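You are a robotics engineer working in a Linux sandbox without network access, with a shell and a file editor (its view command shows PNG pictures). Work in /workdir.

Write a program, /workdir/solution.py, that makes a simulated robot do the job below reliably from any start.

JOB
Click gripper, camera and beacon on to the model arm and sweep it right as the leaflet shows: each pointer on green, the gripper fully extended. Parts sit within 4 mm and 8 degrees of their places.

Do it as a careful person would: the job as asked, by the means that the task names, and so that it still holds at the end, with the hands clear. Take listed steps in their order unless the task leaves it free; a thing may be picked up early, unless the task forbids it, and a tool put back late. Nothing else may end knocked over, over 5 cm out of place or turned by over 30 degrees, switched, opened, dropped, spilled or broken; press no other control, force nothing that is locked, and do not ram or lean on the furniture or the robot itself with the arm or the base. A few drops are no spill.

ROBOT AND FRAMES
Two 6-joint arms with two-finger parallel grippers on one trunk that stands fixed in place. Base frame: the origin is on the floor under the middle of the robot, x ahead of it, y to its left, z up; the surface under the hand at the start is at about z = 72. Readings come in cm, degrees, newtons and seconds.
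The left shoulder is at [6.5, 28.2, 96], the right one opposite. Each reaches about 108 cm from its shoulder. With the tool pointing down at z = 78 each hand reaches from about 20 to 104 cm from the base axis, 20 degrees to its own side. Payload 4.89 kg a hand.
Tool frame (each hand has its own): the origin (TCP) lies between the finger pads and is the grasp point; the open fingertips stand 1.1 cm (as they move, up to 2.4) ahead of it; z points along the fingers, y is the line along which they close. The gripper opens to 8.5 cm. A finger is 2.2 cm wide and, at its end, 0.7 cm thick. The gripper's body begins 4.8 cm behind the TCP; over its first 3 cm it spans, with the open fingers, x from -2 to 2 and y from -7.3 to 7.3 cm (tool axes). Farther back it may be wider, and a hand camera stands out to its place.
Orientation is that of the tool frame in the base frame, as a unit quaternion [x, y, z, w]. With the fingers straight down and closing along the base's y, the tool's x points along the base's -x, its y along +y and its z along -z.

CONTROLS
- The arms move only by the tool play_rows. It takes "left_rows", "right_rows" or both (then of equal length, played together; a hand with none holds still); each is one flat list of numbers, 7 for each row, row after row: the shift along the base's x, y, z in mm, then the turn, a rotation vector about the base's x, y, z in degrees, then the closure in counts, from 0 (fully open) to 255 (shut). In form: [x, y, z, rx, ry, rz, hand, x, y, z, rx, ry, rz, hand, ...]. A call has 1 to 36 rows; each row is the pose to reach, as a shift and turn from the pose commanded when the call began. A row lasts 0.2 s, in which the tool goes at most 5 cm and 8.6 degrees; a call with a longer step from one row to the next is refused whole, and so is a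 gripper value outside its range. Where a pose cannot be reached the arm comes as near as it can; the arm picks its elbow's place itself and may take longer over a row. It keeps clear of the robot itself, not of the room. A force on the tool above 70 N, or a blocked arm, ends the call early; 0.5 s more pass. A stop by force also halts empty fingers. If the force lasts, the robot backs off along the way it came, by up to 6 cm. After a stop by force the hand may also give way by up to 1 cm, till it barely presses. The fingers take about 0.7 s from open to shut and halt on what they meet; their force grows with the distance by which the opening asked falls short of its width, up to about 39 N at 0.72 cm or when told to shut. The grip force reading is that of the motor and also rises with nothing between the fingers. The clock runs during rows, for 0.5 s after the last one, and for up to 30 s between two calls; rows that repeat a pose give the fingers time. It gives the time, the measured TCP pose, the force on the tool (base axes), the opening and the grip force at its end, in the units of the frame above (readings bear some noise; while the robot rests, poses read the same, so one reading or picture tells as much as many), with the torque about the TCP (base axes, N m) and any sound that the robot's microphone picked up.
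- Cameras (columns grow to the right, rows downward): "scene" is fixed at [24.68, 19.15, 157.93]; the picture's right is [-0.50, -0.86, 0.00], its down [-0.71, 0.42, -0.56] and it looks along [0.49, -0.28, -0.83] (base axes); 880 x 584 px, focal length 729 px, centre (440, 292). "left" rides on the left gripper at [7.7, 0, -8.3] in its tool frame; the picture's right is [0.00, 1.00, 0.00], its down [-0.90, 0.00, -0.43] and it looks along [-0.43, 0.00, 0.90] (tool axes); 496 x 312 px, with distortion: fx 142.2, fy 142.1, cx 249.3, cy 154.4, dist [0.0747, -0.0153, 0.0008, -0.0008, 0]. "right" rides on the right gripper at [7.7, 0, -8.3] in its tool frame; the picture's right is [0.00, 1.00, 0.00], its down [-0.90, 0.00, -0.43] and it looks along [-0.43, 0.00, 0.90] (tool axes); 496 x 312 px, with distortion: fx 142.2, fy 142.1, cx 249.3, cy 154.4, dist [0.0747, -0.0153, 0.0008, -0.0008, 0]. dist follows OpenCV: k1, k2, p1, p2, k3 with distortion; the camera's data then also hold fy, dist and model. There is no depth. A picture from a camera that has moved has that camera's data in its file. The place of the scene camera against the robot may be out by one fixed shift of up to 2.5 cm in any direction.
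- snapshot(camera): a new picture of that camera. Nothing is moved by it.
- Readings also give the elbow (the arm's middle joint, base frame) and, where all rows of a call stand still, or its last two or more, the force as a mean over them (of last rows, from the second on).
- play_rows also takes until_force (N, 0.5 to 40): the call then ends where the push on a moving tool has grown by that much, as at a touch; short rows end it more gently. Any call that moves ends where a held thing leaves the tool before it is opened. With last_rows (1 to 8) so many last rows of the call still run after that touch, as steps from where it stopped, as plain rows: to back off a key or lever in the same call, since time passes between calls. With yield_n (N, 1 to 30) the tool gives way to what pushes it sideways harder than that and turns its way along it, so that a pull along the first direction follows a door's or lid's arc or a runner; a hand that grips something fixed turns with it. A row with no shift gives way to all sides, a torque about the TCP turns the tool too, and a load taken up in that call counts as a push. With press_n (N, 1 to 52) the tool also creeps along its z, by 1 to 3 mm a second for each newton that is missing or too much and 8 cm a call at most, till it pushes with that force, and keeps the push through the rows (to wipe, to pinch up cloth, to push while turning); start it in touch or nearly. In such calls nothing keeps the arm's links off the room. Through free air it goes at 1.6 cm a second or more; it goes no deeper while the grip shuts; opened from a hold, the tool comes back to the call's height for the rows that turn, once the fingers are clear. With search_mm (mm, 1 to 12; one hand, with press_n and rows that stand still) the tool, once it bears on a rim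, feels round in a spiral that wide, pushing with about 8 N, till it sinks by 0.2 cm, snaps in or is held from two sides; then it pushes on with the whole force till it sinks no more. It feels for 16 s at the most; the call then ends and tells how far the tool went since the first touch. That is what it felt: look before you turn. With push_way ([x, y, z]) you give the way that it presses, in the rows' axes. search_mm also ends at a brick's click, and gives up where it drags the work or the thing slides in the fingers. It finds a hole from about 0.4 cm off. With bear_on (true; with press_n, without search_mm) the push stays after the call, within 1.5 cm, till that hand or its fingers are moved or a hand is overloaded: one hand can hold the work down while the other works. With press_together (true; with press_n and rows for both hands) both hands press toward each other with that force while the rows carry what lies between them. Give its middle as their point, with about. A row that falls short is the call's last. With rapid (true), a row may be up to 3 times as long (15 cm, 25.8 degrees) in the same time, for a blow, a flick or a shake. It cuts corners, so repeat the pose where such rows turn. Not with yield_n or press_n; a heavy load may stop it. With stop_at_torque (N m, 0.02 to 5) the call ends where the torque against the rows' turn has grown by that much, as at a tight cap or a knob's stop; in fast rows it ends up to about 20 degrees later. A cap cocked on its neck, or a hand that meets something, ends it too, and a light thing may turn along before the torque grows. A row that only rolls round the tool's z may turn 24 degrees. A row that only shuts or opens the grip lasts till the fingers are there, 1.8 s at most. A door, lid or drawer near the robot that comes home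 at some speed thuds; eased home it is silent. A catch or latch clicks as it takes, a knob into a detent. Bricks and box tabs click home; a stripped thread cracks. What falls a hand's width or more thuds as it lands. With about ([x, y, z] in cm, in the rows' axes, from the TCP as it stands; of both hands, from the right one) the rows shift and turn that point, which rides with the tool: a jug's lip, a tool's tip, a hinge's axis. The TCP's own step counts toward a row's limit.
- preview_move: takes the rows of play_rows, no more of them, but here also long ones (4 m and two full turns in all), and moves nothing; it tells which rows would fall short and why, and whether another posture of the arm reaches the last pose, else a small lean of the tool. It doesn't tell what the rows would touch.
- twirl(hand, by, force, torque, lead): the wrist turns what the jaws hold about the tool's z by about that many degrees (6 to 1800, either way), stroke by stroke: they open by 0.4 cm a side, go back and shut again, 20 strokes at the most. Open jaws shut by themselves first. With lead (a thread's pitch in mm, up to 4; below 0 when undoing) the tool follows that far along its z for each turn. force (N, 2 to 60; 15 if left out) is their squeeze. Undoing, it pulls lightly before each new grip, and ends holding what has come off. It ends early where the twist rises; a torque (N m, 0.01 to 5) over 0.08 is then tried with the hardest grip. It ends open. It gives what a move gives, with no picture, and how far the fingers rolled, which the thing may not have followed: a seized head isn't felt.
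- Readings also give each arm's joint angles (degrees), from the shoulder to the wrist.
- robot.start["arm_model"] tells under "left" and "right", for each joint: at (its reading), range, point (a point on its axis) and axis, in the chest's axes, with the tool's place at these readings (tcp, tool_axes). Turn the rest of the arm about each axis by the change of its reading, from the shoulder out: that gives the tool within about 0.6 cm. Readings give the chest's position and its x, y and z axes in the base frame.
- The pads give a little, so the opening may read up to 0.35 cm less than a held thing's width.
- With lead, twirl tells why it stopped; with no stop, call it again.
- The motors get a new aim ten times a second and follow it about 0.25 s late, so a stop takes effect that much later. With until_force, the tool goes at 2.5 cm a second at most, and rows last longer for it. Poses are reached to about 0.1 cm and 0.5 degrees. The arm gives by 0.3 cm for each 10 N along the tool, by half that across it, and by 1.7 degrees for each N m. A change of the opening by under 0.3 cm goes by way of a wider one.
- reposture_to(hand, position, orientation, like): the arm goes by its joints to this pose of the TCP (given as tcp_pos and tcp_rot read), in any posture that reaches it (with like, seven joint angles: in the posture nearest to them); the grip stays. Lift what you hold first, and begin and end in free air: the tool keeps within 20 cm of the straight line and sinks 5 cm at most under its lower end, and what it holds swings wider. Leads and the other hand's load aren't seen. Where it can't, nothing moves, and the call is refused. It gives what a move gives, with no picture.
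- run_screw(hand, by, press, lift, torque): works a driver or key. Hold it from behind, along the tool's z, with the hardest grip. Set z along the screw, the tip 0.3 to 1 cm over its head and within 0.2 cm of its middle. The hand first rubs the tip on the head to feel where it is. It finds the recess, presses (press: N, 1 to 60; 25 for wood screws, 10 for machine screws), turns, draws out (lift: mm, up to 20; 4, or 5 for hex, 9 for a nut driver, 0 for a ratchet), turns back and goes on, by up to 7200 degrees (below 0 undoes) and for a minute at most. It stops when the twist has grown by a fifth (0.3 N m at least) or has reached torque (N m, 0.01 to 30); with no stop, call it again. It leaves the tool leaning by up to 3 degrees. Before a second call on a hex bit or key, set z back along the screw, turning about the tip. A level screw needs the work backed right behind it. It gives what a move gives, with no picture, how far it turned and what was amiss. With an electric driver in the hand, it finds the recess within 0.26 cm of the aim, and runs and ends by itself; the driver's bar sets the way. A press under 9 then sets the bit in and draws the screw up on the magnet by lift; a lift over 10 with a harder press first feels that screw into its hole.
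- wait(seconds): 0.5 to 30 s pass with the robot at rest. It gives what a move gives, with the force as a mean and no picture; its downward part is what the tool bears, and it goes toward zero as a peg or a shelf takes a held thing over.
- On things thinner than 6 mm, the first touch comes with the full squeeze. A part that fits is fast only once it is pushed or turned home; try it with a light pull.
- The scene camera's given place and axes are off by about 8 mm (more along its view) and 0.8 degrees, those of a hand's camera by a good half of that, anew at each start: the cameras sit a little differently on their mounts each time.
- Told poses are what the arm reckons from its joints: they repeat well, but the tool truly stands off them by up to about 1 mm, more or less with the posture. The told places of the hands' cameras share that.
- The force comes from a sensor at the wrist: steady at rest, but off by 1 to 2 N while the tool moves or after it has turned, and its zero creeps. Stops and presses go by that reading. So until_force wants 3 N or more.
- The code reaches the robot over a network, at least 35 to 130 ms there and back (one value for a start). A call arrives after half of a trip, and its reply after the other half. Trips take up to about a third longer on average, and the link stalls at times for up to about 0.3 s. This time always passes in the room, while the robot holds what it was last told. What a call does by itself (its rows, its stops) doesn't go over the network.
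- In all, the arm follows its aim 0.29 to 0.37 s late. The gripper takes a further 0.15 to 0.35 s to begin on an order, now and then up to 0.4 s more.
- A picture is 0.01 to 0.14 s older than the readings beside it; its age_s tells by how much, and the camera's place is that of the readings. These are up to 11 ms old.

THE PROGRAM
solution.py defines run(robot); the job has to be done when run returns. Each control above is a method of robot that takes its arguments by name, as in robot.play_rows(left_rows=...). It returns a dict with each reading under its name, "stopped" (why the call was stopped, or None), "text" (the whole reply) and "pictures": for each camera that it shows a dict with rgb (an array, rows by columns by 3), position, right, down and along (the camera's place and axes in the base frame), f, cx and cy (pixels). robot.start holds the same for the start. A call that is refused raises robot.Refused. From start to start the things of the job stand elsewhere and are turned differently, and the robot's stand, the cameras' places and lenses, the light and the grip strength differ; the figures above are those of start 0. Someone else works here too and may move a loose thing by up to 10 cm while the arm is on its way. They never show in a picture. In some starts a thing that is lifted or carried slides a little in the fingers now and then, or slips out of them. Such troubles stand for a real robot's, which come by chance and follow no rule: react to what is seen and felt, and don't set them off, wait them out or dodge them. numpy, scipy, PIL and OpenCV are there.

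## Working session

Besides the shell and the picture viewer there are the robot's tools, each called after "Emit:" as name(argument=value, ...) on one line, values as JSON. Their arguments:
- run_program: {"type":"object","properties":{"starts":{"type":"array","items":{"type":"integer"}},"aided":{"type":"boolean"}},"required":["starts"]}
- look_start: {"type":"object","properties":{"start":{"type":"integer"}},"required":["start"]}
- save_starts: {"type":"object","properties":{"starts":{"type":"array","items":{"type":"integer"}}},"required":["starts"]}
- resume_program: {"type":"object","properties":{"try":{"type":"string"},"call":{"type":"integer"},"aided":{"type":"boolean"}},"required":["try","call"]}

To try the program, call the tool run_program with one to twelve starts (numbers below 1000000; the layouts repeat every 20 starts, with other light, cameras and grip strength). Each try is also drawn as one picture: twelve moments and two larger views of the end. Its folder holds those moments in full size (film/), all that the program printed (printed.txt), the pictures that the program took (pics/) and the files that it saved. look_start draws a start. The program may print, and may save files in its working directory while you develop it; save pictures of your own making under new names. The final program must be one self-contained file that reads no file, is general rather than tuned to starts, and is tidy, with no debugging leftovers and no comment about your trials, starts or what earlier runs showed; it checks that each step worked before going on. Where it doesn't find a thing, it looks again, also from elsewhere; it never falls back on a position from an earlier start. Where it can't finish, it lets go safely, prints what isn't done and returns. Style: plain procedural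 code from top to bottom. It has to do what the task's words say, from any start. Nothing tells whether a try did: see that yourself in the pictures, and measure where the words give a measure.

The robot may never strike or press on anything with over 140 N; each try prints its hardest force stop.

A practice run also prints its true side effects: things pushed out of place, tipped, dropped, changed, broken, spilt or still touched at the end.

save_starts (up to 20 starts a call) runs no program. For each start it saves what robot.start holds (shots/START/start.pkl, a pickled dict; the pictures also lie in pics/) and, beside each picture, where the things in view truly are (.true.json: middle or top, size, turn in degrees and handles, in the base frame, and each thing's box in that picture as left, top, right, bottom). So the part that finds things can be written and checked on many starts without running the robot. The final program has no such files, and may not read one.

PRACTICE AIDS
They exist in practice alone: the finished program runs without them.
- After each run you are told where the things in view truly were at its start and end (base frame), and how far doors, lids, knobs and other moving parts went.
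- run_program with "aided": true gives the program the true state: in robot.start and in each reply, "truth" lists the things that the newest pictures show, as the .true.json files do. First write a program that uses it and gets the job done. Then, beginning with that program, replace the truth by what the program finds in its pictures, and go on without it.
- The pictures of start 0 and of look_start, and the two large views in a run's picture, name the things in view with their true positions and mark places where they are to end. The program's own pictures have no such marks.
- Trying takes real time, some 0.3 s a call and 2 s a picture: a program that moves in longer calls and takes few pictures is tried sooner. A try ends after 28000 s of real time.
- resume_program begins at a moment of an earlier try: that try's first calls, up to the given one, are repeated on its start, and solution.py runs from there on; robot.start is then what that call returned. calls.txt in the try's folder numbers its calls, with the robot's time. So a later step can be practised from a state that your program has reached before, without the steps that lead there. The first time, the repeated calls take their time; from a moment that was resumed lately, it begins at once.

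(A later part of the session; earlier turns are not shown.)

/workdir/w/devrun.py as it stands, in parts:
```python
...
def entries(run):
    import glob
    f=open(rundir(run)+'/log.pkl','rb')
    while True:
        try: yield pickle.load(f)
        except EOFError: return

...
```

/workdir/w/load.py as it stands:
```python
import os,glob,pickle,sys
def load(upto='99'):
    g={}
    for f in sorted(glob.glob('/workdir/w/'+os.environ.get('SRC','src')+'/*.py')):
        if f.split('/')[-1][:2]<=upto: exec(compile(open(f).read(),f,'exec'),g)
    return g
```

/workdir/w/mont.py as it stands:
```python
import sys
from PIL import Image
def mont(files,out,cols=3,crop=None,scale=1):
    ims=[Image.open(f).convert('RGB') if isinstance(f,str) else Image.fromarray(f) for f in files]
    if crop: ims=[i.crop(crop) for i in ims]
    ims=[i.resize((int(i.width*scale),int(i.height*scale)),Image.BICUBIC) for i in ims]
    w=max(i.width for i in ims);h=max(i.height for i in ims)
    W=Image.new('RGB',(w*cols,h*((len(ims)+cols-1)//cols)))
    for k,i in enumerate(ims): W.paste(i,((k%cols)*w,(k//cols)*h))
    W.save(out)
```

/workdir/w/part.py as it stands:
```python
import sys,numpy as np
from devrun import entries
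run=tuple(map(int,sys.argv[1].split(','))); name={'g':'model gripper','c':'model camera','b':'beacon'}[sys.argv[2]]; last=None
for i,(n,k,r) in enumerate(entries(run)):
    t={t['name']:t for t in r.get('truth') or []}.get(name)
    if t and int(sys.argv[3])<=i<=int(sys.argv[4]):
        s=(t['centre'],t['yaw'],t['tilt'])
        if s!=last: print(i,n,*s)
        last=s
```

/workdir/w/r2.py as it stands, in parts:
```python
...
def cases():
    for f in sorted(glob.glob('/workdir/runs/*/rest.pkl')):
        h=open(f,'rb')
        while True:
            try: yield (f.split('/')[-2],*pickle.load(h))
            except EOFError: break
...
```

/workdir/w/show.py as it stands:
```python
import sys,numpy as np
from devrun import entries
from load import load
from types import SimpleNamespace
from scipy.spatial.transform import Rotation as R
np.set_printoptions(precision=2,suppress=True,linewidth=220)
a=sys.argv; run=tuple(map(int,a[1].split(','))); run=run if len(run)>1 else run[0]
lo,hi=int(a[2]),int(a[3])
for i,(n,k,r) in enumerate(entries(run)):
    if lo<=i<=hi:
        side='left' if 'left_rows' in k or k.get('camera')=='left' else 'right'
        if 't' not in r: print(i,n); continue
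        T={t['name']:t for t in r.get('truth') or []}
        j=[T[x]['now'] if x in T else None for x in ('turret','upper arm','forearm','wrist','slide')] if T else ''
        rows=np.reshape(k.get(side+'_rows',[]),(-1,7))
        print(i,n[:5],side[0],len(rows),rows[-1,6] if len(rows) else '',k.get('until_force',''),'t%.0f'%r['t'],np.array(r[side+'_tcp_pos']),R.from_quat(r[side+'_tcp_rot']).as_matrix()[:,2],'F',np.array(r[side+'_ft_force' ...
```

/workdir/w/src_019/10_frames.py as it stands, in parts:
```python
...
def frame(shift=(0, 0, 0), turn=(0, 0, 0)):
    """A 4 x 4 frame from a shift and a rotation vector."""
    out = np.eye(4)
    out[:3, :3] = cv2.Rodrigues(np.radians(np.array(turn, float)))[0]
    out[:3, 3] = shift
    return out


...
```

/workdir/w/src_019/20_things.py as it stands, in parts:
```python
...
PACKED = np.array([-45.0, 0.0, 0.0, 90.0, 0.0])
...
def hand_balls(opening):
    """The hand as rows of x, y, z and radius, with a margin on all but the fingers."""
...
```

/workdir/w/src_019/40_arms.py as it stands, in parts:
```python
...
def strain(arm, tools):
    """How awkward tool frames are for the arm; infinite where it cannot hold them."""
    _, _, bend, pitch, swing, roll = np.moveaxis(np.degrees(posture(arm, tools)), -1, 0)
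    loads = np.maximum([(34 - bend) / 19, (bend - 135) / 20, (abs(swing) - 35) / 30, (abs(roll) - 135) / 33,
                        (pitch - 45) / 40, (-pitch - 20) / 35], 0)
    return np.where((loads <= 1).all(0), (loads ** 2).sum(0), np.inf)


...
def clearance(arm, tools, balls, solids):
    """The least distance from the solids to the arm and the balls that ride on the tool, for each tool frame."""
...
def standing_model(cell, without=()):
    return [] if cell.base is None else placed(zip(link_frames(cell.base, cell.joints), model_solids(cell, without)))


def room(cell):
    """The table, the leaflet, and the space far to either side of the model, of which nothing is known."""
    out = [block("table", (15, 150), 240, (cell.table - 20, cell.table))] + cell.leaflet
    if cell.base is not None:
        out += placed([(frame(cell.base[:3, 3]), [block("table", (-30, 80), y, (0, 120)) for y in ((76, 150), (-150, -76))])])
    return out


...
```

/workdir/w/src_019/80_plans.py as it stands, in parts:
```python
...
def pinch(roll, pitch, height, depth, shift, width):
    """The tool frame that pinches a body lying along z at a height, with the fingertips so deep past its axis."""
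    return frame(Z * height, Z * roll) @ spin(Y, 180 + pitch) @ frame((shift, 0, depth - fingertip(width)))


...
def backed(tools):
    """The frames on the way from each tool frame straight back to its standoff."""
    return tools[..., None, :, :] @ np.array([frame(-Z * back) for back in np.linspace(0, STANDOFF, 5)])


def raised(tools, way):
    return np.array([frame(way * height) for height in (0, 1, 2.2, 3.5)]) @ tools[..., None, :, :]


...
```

```bash
cd /workdir/w; export OMP_NUM_THREADS=1 OPENBLAS_NUM_THREADS=1; python show.py 21,7 160 175 | cut -c1-200; python part.py 21,7 g 160 390 | head -20; python - <<'E'
from devrun import *
for i,(n,k,r) in enumerate(entries((21,7))):
    if i in(171,172): print(k.keys(),r['text'][:900]); print(np.reshape(k['right_rows'],(-1,7)).round(2))
    if i>172: break
E
grep -l pop ../runs/*/printed.txt; grep -h -B2 "pop" ../runs/*/printed.txt | cut -c1-150
```

```text
160 snapshot
161 play_ r 4 253.0  t404 [62.07 -3.97 75.67] [-0. -0. -1.] F [-0.2 -0.2  0.4] M [ 0.03 -0.04  0.03] 2.99 21.7   [-45.0, -90.0, 0.0, 89.8, -0.0]
162 play_ r 9 253.0  t407 [62.05 -3.94 79.21] [-0. -0. -1.] F [-0.6  0.3 -0.4] M [-0.04 -0.08  0.01] 2.99 21.5   [-45.0, -90.0, 0.0, 89.8, -0.0]
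163 play_ r 26 253.0  t413 [78.16 -4.73 96.21] [-0. -0. -1.] F [2.3 1.  6.7] M [-0.17  0.36  0.01] 2.99 22.1   [-45.0, -90.0, 0.0, 89.8, -0.0]
164 play_ r 12 253.0  t416 [80.21 -5.87 94.32] [-0. -0. -1.] F [2.1 1.1 8.1] M [-0.17  0.34  0.01] 2.99 21.9   [-45.0, -90.0, 0.0, 89.8, -0.0]
165 snapshot
166 play_ r 6 253.0  t418 [80.2  -5.84 92.31] [-0. -0. -1.] F [2.3 1.6 7.8] M [-0.25  0.34  0.02] 2.99 21.2   [-45.0, -90.0, 0.0, 89.8, -0.0]
167 snapshot
168 play_ r 3 253.0  t420 [80.2  -5.87 91.95] [-0.   -0.01 -1.  ] F [2.3 1.1 7.5] M [-0.15  0.36  0.  ] 2.99 21.5   [-45.0, -90.0, 0.0, 89.8, -0.0]
169 play_ r 4 253.0  t422 [80.19 -5.85 91.61] [-0.   -0.01 -1.  ] F [1.9 1.1 8.4] M [-0.17  0.31  0.01] 2.99 21.2   [-45.0, -90.0, -0.0, 89.8, -0.0]
170 play_ r 4 253.0  t423 [80.19 -5.87 91.25] [-0.   -0.01 -1.  ] F [2.4 1.1 8.1] M [-0.22  0.38  0.  ] 2.99 21.6   [-45.0, -90.0, -0.0, 89.8, -0.0]
171 play_ r 5 253.0  t425 [80.19 -5.88 90.98] [-0.01 -0.01 -1.  ] F [ 2.5  0.7 10.3] M [-0.14  0.44  0.05] 2.99 21.6  snap [-44.9, -90.0, -0.0, 89.5, -0.0]
172 play_ r 4 117.0  t427 [80.25 -5.8  90.88] [-0.01 -0.01 -1.  ] F [2.3 1.5 7.9] M [-0.22  0.34  0.  ] 4.61 0.1  pop [-44.7, -90.0, -0.0, 89.5, -0.0]
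173 play_ r 8 117.0  t429 [80.19 -5.82 95.91] [-0.01 -0.01 -1.  ] F [2.6 1.5 8.2] M [-0.21  0.39 -0.01] 4.61 0.0   [-44.7, -90.0, -0.0, 89.5, -0.0]
174 snapshot
175 play_ r 16 0.0  t434 [77.56 -2.5  93.27] [ 0.48 -0.43 -0.77] F [ 1.4 -0.1  3.6] M [ 0.18  0.43 -0.08] 8.53 0.0   [-44.7, -90.0, -0.0, 89.5, -0.0]
160 snapshot [62.1, -3.9, 74.2] 0.0 0
162 play_rows [62.1, -3.9, 77.7] 0.0 0
163 play_rows [78.2, -4.7, 94.7] 109.0 0
164 play_rows [80.3, -5.9, 92.9] 135.0 0
166 play_rows [80.3, -5.8, 90.8] 135.0 0
167 snapshot [80.3, -5.8, 90.9] 135.0 0
168 play_rows [80.3, -5.9, 90.5] 135.0 1
169 play_rows [80.3, -5.9, 90.1] 135.0 1
170 play_rows [80.3, -5.9, 89.8] 135.0 1
171 play_rows [80.2, -5.9, 89.5] 135.0 1
245 play_rows [80.2, -5.8, 89.5] 135.0 1
324 play_rows [80.1, -5.8, 89.5] 135.0 1
325 play_rows [76.3, -2.9, 89.5] 151.0 1
326 play_rows [71.7, -1.1, 89.5] 166.0 1
327 play_rows [67.5, -0.6, 89.5] 180.0 1
344 play_rows [67.5, -2.7, 91.5] 180.0 14
345 play_rows [67.5, -5.4, 92.9] 180.0 30
346 play_rows [67.5, -8.4, 93.6] 180.0 46
361 play_rows [67.5, -8.4, 93.5] 180.0 46
362 play_rows [67.5, -6.9, 94.6] 180.0 31
dict_keys(['right_rows']) t: 424.9
left_tcp_pos: [43.95, 29.01, 105.99]
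left_tcp_rot: [0.0, 1.0, 0.0, 0.0]
left_ft_force: [1.0, -1.1, -2.8]
left_moment: [0.15, 0.09, 0.03]
left_opening: 8.47
left_finger_force: 0.1
left_joint angles: [-0.6, -14.7, 0.0, 114.9, 100.2, 90.0, -0.7]
left_elbow: [-4.8, 41.18, 137.11]
right_tcp_pos: [80.19, -5.88, 90.98]
right_tcp_rot: [0.924, -0.382, 0.0, 0.007]
right_ft_force: [2.5, 0.7, 10.3]
right_moment: [-0.14, 0.44, 0.05]
right_opening: 2.99
right_finger_force: 21.6
right_joint angles: [16.8, 51.3, 0.0, 49.5, 100.4, 90.6, -118.3]
right_elbow: [37.5, -31.8, 122.6]
right joints allow a turn about the tool's z of: [290.0, -50.0]
chest position: [-0.03, 0.0, 96.01]
chest axes: [[1.0, 0.0, 0.0001], [0.0, 1.0, 0.0], [-0.0001, 0.0, 1.0]]
heard: snap
[[-1.00e-02 -1.00e-02 -9.00e-01  0.00e+00  0.00e+00  0.00e+00  2.53e+02]
 [-1.00e-02 -1.00e-02 -1.80e+00  0.00e+00  0.00e+00  0.00e+00  2.53e+02]
 [-2.00e-02 -2.00e-02 -2.70e+00  0.00e+00  0.00e+00  0.00e+00  2.53e+02]
 [-3.00e-02 -3.00e-02 -3.60e+00  0.00e+00  0.00e+00  0.00e+00  2.53e+02]
 [-3.00e-02 -3.00e-02 -3.60e+00  0.00e+00  0.00e+00  0.00e+00  2.53e+02]]
dict_keys(['right_rows']) t: 427.1
left_tcp_pos: [43.95, 29.02, 105.99]
left_tcp_rot: [0.0, 1.0, 0.0, 0.0]
left_ft_force: [1.1, -1.2, -2.5]
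left_mean force: [0.78, -1.31, -2.59]
left_moment: [0.19, 0.1, 0.05]
left_opening: 8.47
left_finger_force: 0.1
left_joint angles: [-0.6, -14.7, 0.0, 114.9, 100.2, 90.0, -0.7]
left_elbow: [-4.8, 41.18, 137.11]
right_tcp_pos: [80.25, -5.8, 90.88]
right_tcp_rot: [0.924, -0.382, 0.0, 0.007]
right_ft_force: [2.3, 1.5, 7.9]
right_mean force: [2.35, 1.13, 8.66]
right_moment: [-0.22, 0.34, 0.0]
right_opening: 4.61
right_finger_force: 0.1
right_joint angles: [16.8, 51.4, 0.0, 49.4, 100.3, 90.6, -118.2]
right_elbow: [37.6, -31.7, 122.52]
right joints allow a turn about the tool's z of: [290.0, -50.0]
chest position: [-0.02, 0.0, 96.01]
chest axes: [[1.0, 0.0, 0.0], [0.0, 1.0, 0.0], [0.0, 0.0, 1.0]]
heard: pop
[[  0.   0.   0.   0.   0.   0. 117.]
 [  0.   0.   0.   0.   0.   0. 117.]
 [  0.   0.   0.   0.   0.   0. 117.]
 [  0.   0.   0.   0.   0.   0. 117.]]
../runs/008_start1/printed.txt
../runs/009_start1/printed.txt
../runs/021_start7/printed.txt
pull 0 left t=57.2 p=[79.85 14.45 90.16] dp=[0.   0.01 0.01] dr=[ 0.  -0.  -0.1] F=[-0.7, 0.0, 1.2] M=[-0.03, 0.02, 0.0] op=3.0 gf=33.9 stop=None {}
      J [-44.8, -90.0, 0.0, 90.0, -0.0] [80.2, 14.1, 89.5] [87.3, 91.7] 0
pull 0.1 left t=58.3 p=[79.85 14.45 90.34] dp=[0.   0.01 0.09] dr=[ 0.2 -0.1 -0.1] F=[-0.1, 0.4, -0.3] M=[-0.07, -0.03, 0.0] op=3.0 gf=34.0 stop=None 
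--
   touch [-45.0, 89.4] [80.3, 14.1, 89.5] 87.3 1 None [-3.1, -2.0, 3.9] [79.93, 14.47, 90.12] 90.1  []
search 0.25 0.1 [-42.2, 86.4] [79.9, 15.0, 89.5] 87.2 3 None [-5.4, -6.4, 8.8] [79.53, 15.33, 90.05] 103.6  [('the left tool went since the first touc
   touch [-43.2, 87.1] [80.1, 14.7, 89.5] 87.3 2 pop [-1.8, -2.2, -0.3] [79.71, 15.02, 90.09] 109.5 stopped in row 11 (left hand): the force on the to
search -0.1 -0.25 [-43.2, 87.1] [80.1, 14.7, 89.5] 87.3 2 pop [-1.8, -2.2, -0.3] [79.71, 15.02, 90.09] 109.5 stopped in row 11 (left hand): the force 
--
   [171] None snap
[171] push (True, 0.0) right [-0.02 -0.06  0.03] Fz [0.9, 0.6, 2.8] F [ 0.2 -0.4  2.8]
   [172] None pop
```

```bash
cd /workdir/w; export OMP_NUM_THREADS=1 OPENBLAS_NUM_THREADS=1; python part.py 21,6 g 40 62; python part.py 21,15 g 60 70; cat > f1.py <<'E'
from rp import *
import pickle,copy
g=load('99'); G=SimpleNamespace(**g); globals().update({k:v for k,v in g.items() if not k.startswith('__')})
c=[x for x in __import__('r2').cases() if x[0]=='021_start6'][-1]; cell=c[2]; cell.loose['gripper']=c[-1][0]; cell.overview=[]
print(c[1],cell.joints,cell.leaflet[0].points.round(0),vars(cell.hands['left'].arm))
pose=cell.loose['gripper']
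for joints in (PACKED,cell.joints):
  cell.joints=joints
  for h in cell.hands.values():
    for pitch in (25,35,47,60,68,75,82):
        o=''
        for roll in range(0,360,15):
            t=frame(pose[:3,3])@pinch(roll,pitch,1.35+1.1*np.sin(np.radians(pitch)),.4,0,3)
            s=strain(h.arm,np.concatenate([backed(t),raised(t,Z)])).max()
            if np.isfinite(s):
                o+=' %d:%.1f/%.1f/%.1f'%(roll,s,clearance(h.arm,backed(t),hand_balls(4.6),standing_model(cell)).min(),clearance(h.arm,backed(t),hand_balls(4.6),room(cell)).min())
        print(h.side,pitch,o)
E
python f1.py
```

```text
40 snapshot [65.5, 7.8, 74.2] -165.0 0
43 play_rows [65.6, 7.8, 74.2] -165.0 0
44 play_rows [65.5, 7.8, 77.7] -165.0 0
45 play_rows [90.2, 8.7, 93.3] 137.0 0
46 play_rows [104.4, 0.2, 74.2] -107.0 0
60 snapshot [47.9, -16.1, 74.2] 157.0 0
61 play_rows [47.9, -16.0, 74.2] 158.0 1
62 play_rows [47.9, -16.1, 77.7] 158.0 1
63 play_rows [69.0, -7.3, 91.6] 146.0 1
64 play_rows [19.9, -28.7, 2.5] 16.0 74
65 play_rows [29.7, -31.0, 1.5] -117.0 90
61 [-44.91  -0.15   0.27  90.     0.05] [[101.   5.  72.]
 [101.  53.  72.]
 [115.   5.  99.]
 [115.  53.  99.]
 [122.   5.  99.]
 [122.  53.  99.]
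 [122.   5.  72.]
 [122.  53.  72.]] {'foot': array([ 5.98, 42.02, 96.  ]), 'upper': np.float64(42.50499387250257), 'fore': np.float64(39.19965827916189), 'offset': np.float64(-13.397466999999999), 'link': np.float64(9.992390754618674), 'hand': np.float64(24.20700263432953)}
left 25 
left 35 
left 47 
left 60 
left 68 
left 75 
left 82 
right 25 
right 35 
right 47 
right 60 
right 68 
right 75 
right 82 
left 25 
left 35 
left 47 
left 60 
left 68 
left 75 
left 82 
right 25 
right 35 
right 47 
right 60 
right 68 
right 75 
right 82 
```

```bash
cd /workdir/w && ls src && wc -l src/*.py && cat src/00_head.py src/10_frames.py src/20_things.py
```

```text
00_head.py
10_frames.py
20_things.py
30_pictures.py
40_arms.py
50_moves.py
60_finding.py
70_looking.py
80_plans.py
90_steps.py
   20 src/00_head.py
  116 src/10_frames.py
  108 src/20_things.py
  105 src/30_pictures.py
  112 src/40_arms.py
  137 src/50_moves.py
  266 src/60_finding.py
  153 src/70_looking.py
  200 src/80_plans.py
  331 src/90_steps.py
 1548 total
"""Clicks three parts on to a model arm and sets its joints as its leaflet shows.

Everything is found with the hand cameras: colours give a rough place, and outlines fitted to the
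edges in close pictures give the exact one. Lengths are in cm, angles in degrees, frames 4 x 4.
"""
from functools import lru_cache
from itertools import combinations, product
from types import SimpleNamespace

import cv2
import numpy as np
from numpy.linalg import inv, norm
from scipy.spatial import ConvexHull
from scipy.spatial.transform import Rotation


class Stuck(Exception):
    """A step cannot be carried out."""


# ---------------------------------------------------------------- frames and solids

X, Y, Z = np.eye(3)


def frame(shift=(0, 0, 0), turn=(0, 0, 0)):
    """A 4 x 4 frame from a shift and a rotation vector."""
    out = np.eye(4)
    out[:3, :3] = cv2.Rodrigues(np.radians(np.array(turn, float)))[0]
    out[:3, 3] = shift
    return out


def spin(axis, angle):
    return frame(turn=np.asarray(axis) * angle)


def carry(pose, points):
    return np.asarray(points) @ pose[:3, :3].T + pose[:3, 3]


def unit(vector):
    return vector / np.maximum(norm(vector, axis=-1, keepdims=True), 1e-9)


def dot(a, b):
    return (a * b).sum(-1)


def difference(start, end):
    """The shift and the rotation vector that lead from one frame to another."""
    turn = Rotation.from_matrix(end[:3, :3] @ start[:3, :3].T)
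    return end[:3, 3] - start[:3, 3], turn.as_rotvec(degrees=True)


def straight(start, end, step=1.0):
    """Frames along the line between two frames, about a step apart."""
    shift, turn = difference(start, end)
    count = int(max(norm(shift) / step, norm(turn) / (3 * step))) + 1
    return [frame(start[:3, 3] + shift * k / count, turn * k / count) @ frame(-start[:3, 3]) @ start
            for k in range(1, count + 1)]


def solid(colour, points):
    """A convex body, kept both as its corners and as its bounding planes."""
    points = np.array(points, float)
    planes = np.unique(ConvexHull(points).equations.round(6), axis=0)
    centre = points.mean(0)
    return SimpleNamespace(colour=colour, points=points, planes=planes, centre=centre,
                           radius=norm(points - centre, axis=1).max())


def span(extent):
    return extent if isinstance(extent, tuple) else (-extent / 2, extent / 2)


def block(colour, x, y, z, bevel=0.0):
    """A box; each extent is a (from, to) pair or a width about zero."""
    corners = np.array(list(product(span(x), span(y), span(z))), float)
    inward = bevel * np.sign(corners.mean(0) - corners)
    return solid(colour, np.unique(np.vstack([corners + inward * (1 - axis) for axis in np.eye(3)]), axis=0))


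def ring(width, level, centre=(0, 0)):
    angle = np.arange(24) * np.pi / 12
    return np.c_[centre[0] + width * 0.503 * np.cos(angle),
                 centre[1] + width * 0.503 * np.sin(angle), np.full(24, level)]


def post(colour, width, z, centre=(0, 0)):
    """A cylinder along z."""
    return solid(colour, np.vstack([ring(width, level, centre) for level in span(z)]))


def disc(colour, width, x, centre=(0, 0)):
    """A cylinder along x."""
    return solid(colour, post(colour, width, x, centre).points[:, [2, 0, 1]])


def rod(colour, width, y):
    """A cylinder along y."""
    return solid(colour, post(colour, width, y).points[:, [1, 2, 0]])


def dome(colour, width, z):
    """A cylinder along z with a round top."""
    rings = [ring(width * np.cos(a), z[1] - width / 2 * (1 - np.sin(a))) for a in np.radians([0, 20, 40, 60, 80])]
    return solid(colour, np.vstack(rings + [ring(width, z[0])]))


def placed(pieces):
    """The solids of (frame, solids) pairs, each moved to its frame."""
    out = []
    for pose, solids in pieces:
        back = inv(pose)
        out += [SimpleNamespace(colour=s.colour, points=carry(pose, s.points), planes=s.planes @ back,
                                centre=carry(pose, s.centre), radius=s.radius) for s in solids]
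    return out


def first_hit(solids, rays):
    """For each ray from the origin the index of the first solid that it meets, or -1, and how squarely it does."""
    rays = unit(rays)
    depth, index, square = np.full(len(rays), np.inf), np.full(len(rays), -1), np.ones(len(rays))
    for k, body in enumerate(solids):
        near = np.flatnonzero(body.centre @ body.centre - (rays @ body.centre) ** 2 < body.radius ** 2)
        if len(near):
            slope = rays[near] @ body.planes[:, :3].T + 1e-12
            reach = -body.planes[:, 3] / slope
            face = np.arange(len(near)), np.where(slope < 0, reach, -np.inf).argmax(1)
            enter = reach[face]
            hit = (enter > 0) & (enter < np.where(slope > 0, reach, np.inf).min(1)) & (enter < depth[near])
            depth[near[hit]], index[near[hit]], square[near[hit]] = enter[hit], k, -slope[face][hit]
    return index, square


# ---------------------------------------------------------------- the model arm, its parts and the robot's hand

def dial(width):
    return [disc("grey", width - 0.05, 1.56), disc("blue", width, (0.78, 1.69)), disc("blue", width, (-1.69, -0.78)),
            disc("white", width - 0.21, (-1.72, -1.69)), disc("red", 0.78, (-1.93, -1.69))]


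def mirrored(body):
    return [body, solid(body.colour, body.points * [-1, -1, 1])]


UPPER_TUBE, FOREARM_TUBE = rod("grey", 2.3, (0, 9.5)), rod("grey", 2.13, (0, 8.5))
BARREL, COLLAR = post("grey", 2.1, (0, 3.77)), post("green", 2.38, (3.8, 4.82))
# The solids of base, turret, upper arm, forearm, wrist and slide, each in its link's frame.
LINKS = [
    [block("grey", (-8, 7), (-29.5, 7.5), (0, 1.2)), block("white", 10, (-28, -15.85), (1.2, 17.85)),
     disc("black", 5.75, (-5.2, -4), (-21.55, 9.43)), post("grey", 6.8, (1.2, 1.8)), post("blue", 4.69, (1.8, 6)),
     post("black", 2.33, (1.2, 2.2), (-4.8, 4.5)),
     *[post("black", 0.9, (1.2, 1.38), screw) for screw in product((-7.11, 6.12), (6.59, -28.64))]],
    [post("grey", 4.98, (6, 7.35)), *mirrored(block("blue", (0.77, 1.6), 2.2, (7.35, 10.5)))],
    [*dial(4.27), UPPER_TUBE],
    [*dial(3.88), FOREARM_TUBE],
    [*dial(3.51), BARREL, block("black", 2.1, (1.95, 4.04), (1.71, 2.59)), block("black", 2.1, (0.8, 1.95), (1.71, 1.98))],
    [COLLAR, post("grey", 1.2, (0.7, 3.8)), block("grey", 0.9, 0.9, (4.8, 5.6))],
]
# Coloured spots by which the model is first found: colour, link, place.
LANDMARKS = [("blue", 0, (0, 0, 4)), ("black", 0, (-4.8, 4.5, 2)), ("black", 0, (-5.2, -21.55, 9.43)),
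             ("blue", 2, (0, 0, 0)), ("blue", 3, (0, 0, 0)), ("blue", 4, (0, 0, 0)), ("green", 5, (0, 0, 4.4))]
# Joint k carries link k + 1.
JOINTS = ["turret", "shoulder", "elbow", "wrist", "slide"]
# The joints as the model comes packed, where they uncover the table under its arm, and with the pointers on green.
PACKED = np.array([-45.0, 0.0, 0.0, 90.0, 0.0])
ASIDE = np.array([-14.0, 83.0, 0.0, 90.0, 0.0])
GOAL = np.array([0.0, 105.0, 45.0, 45.0, 3.0])
TOLERANCE = np.array([3.2, 3.2, 3.2, 3.2, 0.2])
# How far a joint is led in one row, and how far past its goal, since hand and arm give a little.
PACE = np.array([2.0, 2.0, 2.0, 2.0, 0.15])
OVERRUN = np.array([0.3, 0.7, 2.5, 4.5, 0.35])
LEAFLET_ORDER = ["turret", "elbow", "wrist", "shoulder", "slide"]

# A part's frame lies in its foot. It is pinched between two heights (band) of faces so wide (face), with the pads
# set off sideways by one of its shifts and no lower than its floor; widths gives its width for each roll of the
# hand. It goes on to its seat by depth, and fits there again after each turn by symmetry.
PARTS = {
    "gripper": SimpleNamespace(
        solids=[block("black", 2.15, 2.15, (0, 1)), block("black", 2.15, 2.96, (1, 2.22), 0.14),
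                *mirrored(block("white", 1, (0.9, 1.33), (2.12, 4.4), 0.07)),
                *mirrored(block("black", 0.82, (0.79, 0.9), (3.3, 4.3)))],
        colour="black", middle=1.4, band=(1.0, 2.22), floor=0.4, widths={0: 2.96, 90: 2.15, 180: 2.96, 270: 2.15},
        face=1.9, shifts=(0,), symmetry=180, link=5, seat=frame((0, 0, 4.8)), depth=0.8),
    "camera": SimpleNamespace(
        solids=[block("black", 1, 1, (0, 0.62)), block("yellow", 2.17, 1.95, (0.62, 2.8), 0.14),
                post("black", 1.46, (2.8, 3.78))],
        colour="yellow", middle=1.8, band=(0.62, 2.8), floor=0.4, widths={0: 1.95, 90: 2.17, 180: 1.95, 270: 2.17},
        face=1.9, shifts=(0, -0.25, 0.25, -0.45, 0.45, -0.7, 0.7), symmetry=180, link=4, seat=frame((0, 3, 2)), depth=0.6),
    "beacon": SimpleNamespace(
        solids=[post("black", 1.25, (0, 1)), post("black", 2.33, (1, 1.6)), dome("orange", 2.13, (1.6, 3.85))],
        colour="orange", middle=2.6, band=(1.62, 2.8), floor=1.62, widths=dict.fromkeys(range(0, 360, 30), 2.13),
        face=0.3, shifts=(0,), symmetry=30, link=0, seat=frame((-4.8, 4.5, 1.2)), depth=1.0),
}
# The leaflet leans back from its lower edge, which lies along y.
LEAFLET_WIDTH, LEAFLET_TOP = 42.0, np.array([13.5, 0.0, 26.5])
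# The hand's widest opening, how much wider than a thing it opens, and from how far it closes in on it.
FULLY_OPEN, SPARE, STANDOFF = 8.5, 1.6, 5.0
# Fingers that stay this high over a part's foot clear its seat and the block in which it may stand.
HIGH_FLOOR = 1.35


def link_frames(base, joints):
    turret = base @ spin(Z, joints[0])
    upper = turret @ frame((0, 0, 10.5), X * joints[1])
    fore = upper @ frame((0, 9.5, 0), X * joints[2])
    wrist = fore @ frame((0, 8.5, 0), X * (joints[3] - 90))
    return np.array([base, turret, upper, fore, wrist, wrist @ frame(Z * joints[4])])


def corners_of(name):
    return np.vstack([s.points for s in PARTS[name].solids])


def fingertip(opening):
    """How far the fingertips stand ahead of the TCP."""
    return 1.1 + 0.93 * (np.sqrt(5.715 ** 2 - (opening / 2 - 0.5) ** 2) - 4.31)


@lru_cache(maxsize=None)
def hand_solids(opening):
    """Pads, fingers, palm and boxes of the hand in the tool frame."""
    tip, side = fingertip(opening), opening / 2
    linkage = [(side + 0.2, tip - 3.8), (side + 3.2, tip - 4.3), (7.3, -7.5), (6.5, -9.5), (0.7, -8)]
    return [*mirrored(block("black", 2.2, (side, side + 0.7), (tip - 3.75, tip))),
            *mirrored(block("hand", 1.5, (side + 0.7, side + 1.6), (tip - 3.9, tip - 0.6))),
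            *mirrored(solid("hand", [(x, y, z) for x in (-1.95, 1.95) for y, z in linkage])),
            block("hand", 4, 7.4, (-8, -4.8)), block("hand", (-5.2, -3), 4, (-12.3, -8))]


@lru_cache(maxsize=None)
def hand_balls(opening):
    """The hand as rows of x, y, z and radius, with a margin on all but the fingers."""
    balls = [(0, 0, z, 4.8) for z in (-11, -15, -19)] + [(x, 0, -9.8, 3.4) for x in (4.5, 8.2)]
    for body, margin in zip(hand_solids(opening), (0, 0, 0, 0, 0.05, 0.05, 0.4, 0.6)):
        points = np.vstack([np.linspace(a, b, int(norm(b - a) / 0.6) + 2) for a, b in combinations(body.points, 2)])
        points = points[np.argsort(-norm(points - body.centre, axis=1))]
        points = points[np.unique((points / (0.6 + 6 * min(margin, 0.15))).round(), axis=0, return_index=True)[1]]
        balls += [(*point, margin) for point in points]
    return np.array(balls)
```

```bash
cd /workdir/w && cat src/40_arms.py src/50_moves.py
```

```text
# ---------------------------------------------------------------- the robot's reach and clearance

def measure_arm(start, side):
    """The link lengths of one of the robot's arms."""
    model = start["arm_model"][side]
    foot, shoulder, _, elbow, knuckle, bent, flange = np.array(model["point"])
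    across, link = np.array(model["axis"][1]), np.array(model["axis"][5])
    wrist = bent + link * dot(flange - bent, link)
    return SimpleNamespace(foot=foot + start["chest position"], upper=norm(np.cross(elbow - shoulder, across)),
                           fore=norm(np.cross(knuckle - elbow, across)), offset=dot(bent - foot, across),
                           link=norm(wrist - bent), hand=norm(model["tcp"] - wrist))


def posture(arm, tools):
    """The arm's heading, rise, bend, pitch, swing and roll (radians) for tool frames; NaN out of reach."""
    along = tools[..., :3, 2]
    wrist = tools[..., :3, 3] - arm.hand * along - arm.foot
    with np.errstate(invalid="ignore"):
        heading = np.arctan2(wrist[..., 1], wrist[..., 0]) - np.arcsin(arm.offset / norm(wrist[..., :2], axis=-1))
        ahead = np.cos(heading)[..., None] * X + np.sin(heading)[..., None] * Y
        side = np.cross(Z, ahead)
        link = unit(np.cross(along, side))
        knuckle = wrist - arm.link * link - arm.offset * side
        bend = np.arccos((dot(knuckle, knuckle) - arm.upper ** 2 - arm.fore ** 2) / (2 * arm.upper * arm.fore))
        rise = (np.arctan2(knuckle[..., 2], dot(knuckle, ahead))
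                + np.arctan2(arm.fore * np.sin(bend), arm.upper + arm.fore * np.cos(bend)))
        return np.stack([heading, rise, bend, np.arctan2(link[..., 2], dot(link, ahead)), np.arcsin(dot(along, side)),
                         np.arctan2(dot(tools[..., :3, 1], link), -dot(tools[..., :3, 0], link))], -1)


def skeleton(arm, angles):
    """The tool frames of postures, and points along the forearm and wrist."""
    heading, rise, bend, pitch, swing, roll = np.moveaxis(angles, -1, 0)[..., None]
    ahead = np.cos(heading) * X + np.sin(heading) * Y
    side = np.cross(Z, ahead)
    elbow = arm.foot + arm.upper * (np.cos(rise) * ahead + np.sin(rise) * Z)
    knuckle = elbow + arm.fore * (np.cos(rise - bend) * ahead + np.sin(rise - bend) * Z)
    link = np.cos(pitch) * ahead + np.sin(pitch) * Z
    bent = knuckle + arm.offset * side
    wrist = bent + arm.link * link
    along = np.cos(swing) * np.cross(side, link) + np.sin(swing) * side
    closing = np.sin(roll) * link + np.cos(roll) * np.cross(link, along)
    tools = np.broadcast_to(np.eye(4), angles.shape[:-1] + (4, 4)).copy()
    tools[..., :3, :] = np.stack([np.cross(closing, along), closing, along, wrist + arm.hand * along], -1)
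    bones = [np.linspace(elbow, knuckle, 7), np.linspace(knuckle, bent, 3), np.linspace(bent, wrist + 2 * link, 3)]
    return tools, np.moveaxis(np.concatenate(bones), 0, -2)


def strain(arm, tools):
    """How awkward tool frames are for the arm; infinite where it cannot hold them."""
    _, _, bend, pitch, swing, roll = np.moveaxis(np.degrees(posture(arm, tools)), -1, 0)
    loads = np.maximum([(34 - bend) / 19, (bend - 135) / 20, (abs(swing) - 35) / 30, (abs(roll) - 135) / 33,
                        (pitch - 45) / 40, (-pitch - 20) / 35], 0)
    return np.where((loads <= 1).all(0), (loads ** 2).sum(0), np.inf)


def least_gap(points, radii, solids):
    """The least distance, up to 4 cm, from each set of balls to the solids."""
    flat, radii = points.reshape(-1, 3), np.broadcast_to(radii, points.shape[:-1]).ravel()
    gaps, squares, limit = np.full(len(flat), 4.0), dot(flat, flat), radii + 4
    low, high = flat.min(0), flat.max(0)
    for body in solids:
        if norm(body.centre - np.clip(body.centre, low, high)) < body.radius + limit.max():
            near = np.flatnonzero(squares - 2 * flat @ body.centre + body.centre @ body.centre < (body.radius + limit) ** 2)
            outside = (body.planes[:, :3] @ flat[near].T + body.planes[:, 3:]).max(0)
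            gaps[near] = np.minimum(gaps[near], outside - radii[near])
    return gaps.reshape(points.shape[:-1]).min(-1)


def clearance(arm, tools, balls, solids):
    """The least distance from the solids to the arm and the balls that ride on the tool, for each tool frame."""
    tools = np.asarray(tools)
    points = balls[:, :3] @ tools[..., :3, :3].swapaxes(-1, -2) + tools[..., None, :3, 3]
    bones = skeleton(arm, posture(arm, tools))[1]
    if not np.isfinite(bones).all():
        return np.full(tools.shape[:-2], -np.inf)
    return np.minimum(least_gap(points, balls[:, 3], solids), least_gap(bones, 6.8, solids))


def model_solids(cell, without=()):
    """The solids of each link with the parts that sit on it."""
    links = [list(solids) for solids in LINKS]
    for name in cell.seated:
        links[PARTS[name].link] += placed([(PARTS[name].seat, PARTS[name].solids)])
    return [[s for s in solids if not any(s is other for other in without)] for solids in links]


def seat_of(cell, name):
    return link_frames(cell.base, cell.joints)[PARTS[name].link] @ PARTS[name].seat


def loose_solids(cell, but=None):
    return placed([(pose, PARTS[name].solids) for name, pose in cell.loose.items() if name != but])


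def standing_model(cell, without=()):
    return [] if cell.base is None else placed(zip(link_frames(cell.base, cell.joints), model_solids(cell, without)))


def room(cell):
    """The table, the leaflet, and the space far to either side of the model, of which nothing is known."""
    out = [block("table", (15, 150), 240, (cell.table - 20, cell.table))] + cell.leaflet
    if cell.base is not None:
        out += placed([(frame(cell.base[:3, 3]), [block("table", (-30, 80), y, (0, 120)) for y in ((76, 150), (-150, -76))])])
    return out


def obstacles(cell, but=None):
    """Everything that stands in the way, but for one loose part."""
    return room(cell) + loose_solids(cell, but) + standing_model(cell)


# ---------------------------------------------------------------- moving

def take_readings(cell, reply):
    cell.reply = reply
    for side, hand in cell.hands.items():
        hand.tool = frame(reply[side + "_tcp_pos"], Rotation.from_quat(reply[side + "_tcp_rot"]).as_rotvec(degrees=True))
        hand.opening, hand.force = reply[side + "_opening"], np.array(reply[side + "_ft_force"])


def follow(cell, hand, tools, **options):
    """Plays tool frames as rows and rests on the last one. False if the move was stopped."""
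    tools = list(tools) + [tools[-1]]
    for first in range(0, len(tools), 26):
        stretch = tools[first:first + 26]
        rows = [float(value) for shift, turn in (difference(hand.aim, tool) for tool in stretch)
                for value in (*shift * 10, *turn, hand.closure)]
        take_readings(cell, cell.robot.play_rows(**{hand.side + "_rows": rows}, **options))
        if cell.reply["stopped"]:
            hand.aim = hand.tool
            return False
        hand.aim = stretch[-1]
    return True


def move(cell, hand, goal, step=1.0, **options):
    return follow(cell, hand, straight(hand.aim, goal, step), **options)


def set_opening(hand, opening):
    """The fingers go to this opening with the next move."""
    hand.closure = int(np.clip((8.53 - opening) / 0.0336, 0, 255))


def work_fingers(cell, hand, opening):
    set_opening(hand, opening)
    follow(cell, hand, [hand.aim] * 3)


def arrived(hand):
    """Whether the tool stands where it was sent; if it does not, its aim is taken from where it stands."""
    shift, turn = difference(hand.tool, hand.aim)
    if norm(shift) < 0.25 and norm(turn) < 1.2:
        return True
    hand.aim = hand.tool
    return False


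def swept(arm, start, end):
    """Tool frames one row apart along the arm's joint motion between two frames, eased at both ends."""
    fine = np.linspace(posture(arm, start), posture(arm, end), 60)
    steps = np.diff(skeleton(arm, fine)[0], axis=0)
    rows = np.maximum(norm(steps[:, :3, 3], axis=1) / 2.6, norm(steps[:, :3, :3], axis=(1, 2)) / 0.13)
    gone = np.r_[0, np.cumsum(rows + 1e-9)]
    speed = np.arange(int(gone[-1]) + 3)
    speed = np.minimum(np.minimum(speed + 1, speed[::-1] + 1), 3)
    marks = np.cumsum(speed) / speed.sum() * gone[-1]
    return skeleton(arm, np.array([np.interp(marks, gone, column) for column in fine.T]).T)[0]


def load_balls(hand):
    """The hand's balls at its wider opening, with the part that it holds."""
    balls = hand_balls(round(max(hand.opening, 8.53 - 0.0336 * hand.closure), 1))
    if hand.held:
        points = carry(hand.hold, corners_of(hand.held))
        balls = np.vstack([balls, np.c_[points, np.full(len(points), 0.1)]])
    return balls


def detour(cell, arm, ends, is_clear):
    """Stops on a clear way between two tool frames, or None.

    From both ends ways grow by steps back along the fingers, upward and aside, until two of them can be joined."""
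    ways = [[[end]] for end in ends]
    for turn in range(500):
        own, others = ways[turn % 2], ways[1 - turn % 2]
        stem = max((own[k] for k in cell.random.integers(len(own), size=2)), key=lambda stops: norm(stops[-1] - stops[0]))
        back, up, ahead, aside = cell.random.normal(0, cell.random.uniform(1, min(4 + turn / 5, 10)), 4)
        step = np.array([ahead, aside, 0]) * min(turn / 30, 1) + Z * abs(up)
        tip = frame(step) @ stem[-1] @ frame(-Z * max(back, 0), cell.random.normal(0, turn / 50, 3))
        if np.isfinite(strain(arm, tip)) and is_clear(stem[-1], tip):
            own.append(stem + [tip])
            for other in sorted(others, key=lambda stops: norm(stops[-1] - tip) - stops[-1][2, 3])[:2]:
                if is_clear(tip, other[-1]):
                    return (stem + [tip] + other[::-1])[::1 - 2 * (turn % 2)]
    return None


def tightened(arm, stops, is_clear):
    """The stops of a way, each left out or drawn toward the line between its neighbours where that keeps it clear."""
    for share in (1, 0.5, 0.5, 0.25, 1):
        for k in range(len(stops) - 2, 0, -1):
            before, here, after = posture(arm, np.array(stops[k - 1:k + 2]))
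            legs = [stops[k - 1], stops[k + 1]]
            if share < 1:
                part = norm(here - before) / (norm(here - before) + norm(after - here))
                legs.insert(1, skeleton(arm, here + share * (before + part * (after - before) - here))[0])
            if all(is_clear(*leg) for leg in zip(legs, legs[1:])):
                stops = stops[:k - 1] + legs + stops[k + 2:]
    return stops


def route(cell, hand, goal, margin):
    """The rows of a way to the goal that keeps clear of everything, or None."""
    solids, balls = obstacles(cell) + hand.neighbour, load_balls(hand)
    ends = np.array([hand.aim, goal])
    if clearance(hand.arm, goal, balls, solids) < margin:
        return None
    tight = clearance(hand.arm, ends, balls, solids)

    def is_clear(first, second):
        tools = swept(hand.arm, first, second)
        away = norm(tools[:, None, :3, 3] - ends[:, :3, 3], axis=-1)
        needed = np.minimum((np.minimum(0.6 * tight, tight - 0.25) + 0.15 * away).min(1), 2.2)
        return (clearance(hand.arm, tools, balls, solids) > needed).all()

    if not np.isfinite(tight).all():
        return None
    stops = list(ends) if is_clear(*ends) else detour(cell, hand.arm, ends, is_clear)
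    if stops is None:
        return None
    stops = tightened(hand.arm, stops, is_clear)
    return [tool for leg in zip(stops, stops[1:]) for tool in swept(hand.arm, *leg)]


def travel(cell, hand, goal, margin=0.1):
    """Goes through free air to a goal with at least this much room. False if there is no way, or the move was stopped."""
    tools = route(cell, hand, goal, margin)
    if tools is None or not follow(cell, hand, tools):
        return False
    return arrived(hand) or (norm(goal - hand.aim) < 2 and move(cell, hand, goal) and arrived(hand))


def park(cell, hand):
    if norm(hand.aim - hand.home) > 1 and not any(travel(cell, hand, hand.home) for _ in range(2)):
        raise Stuck(f"the {hand.side} hand finds no way back")
```

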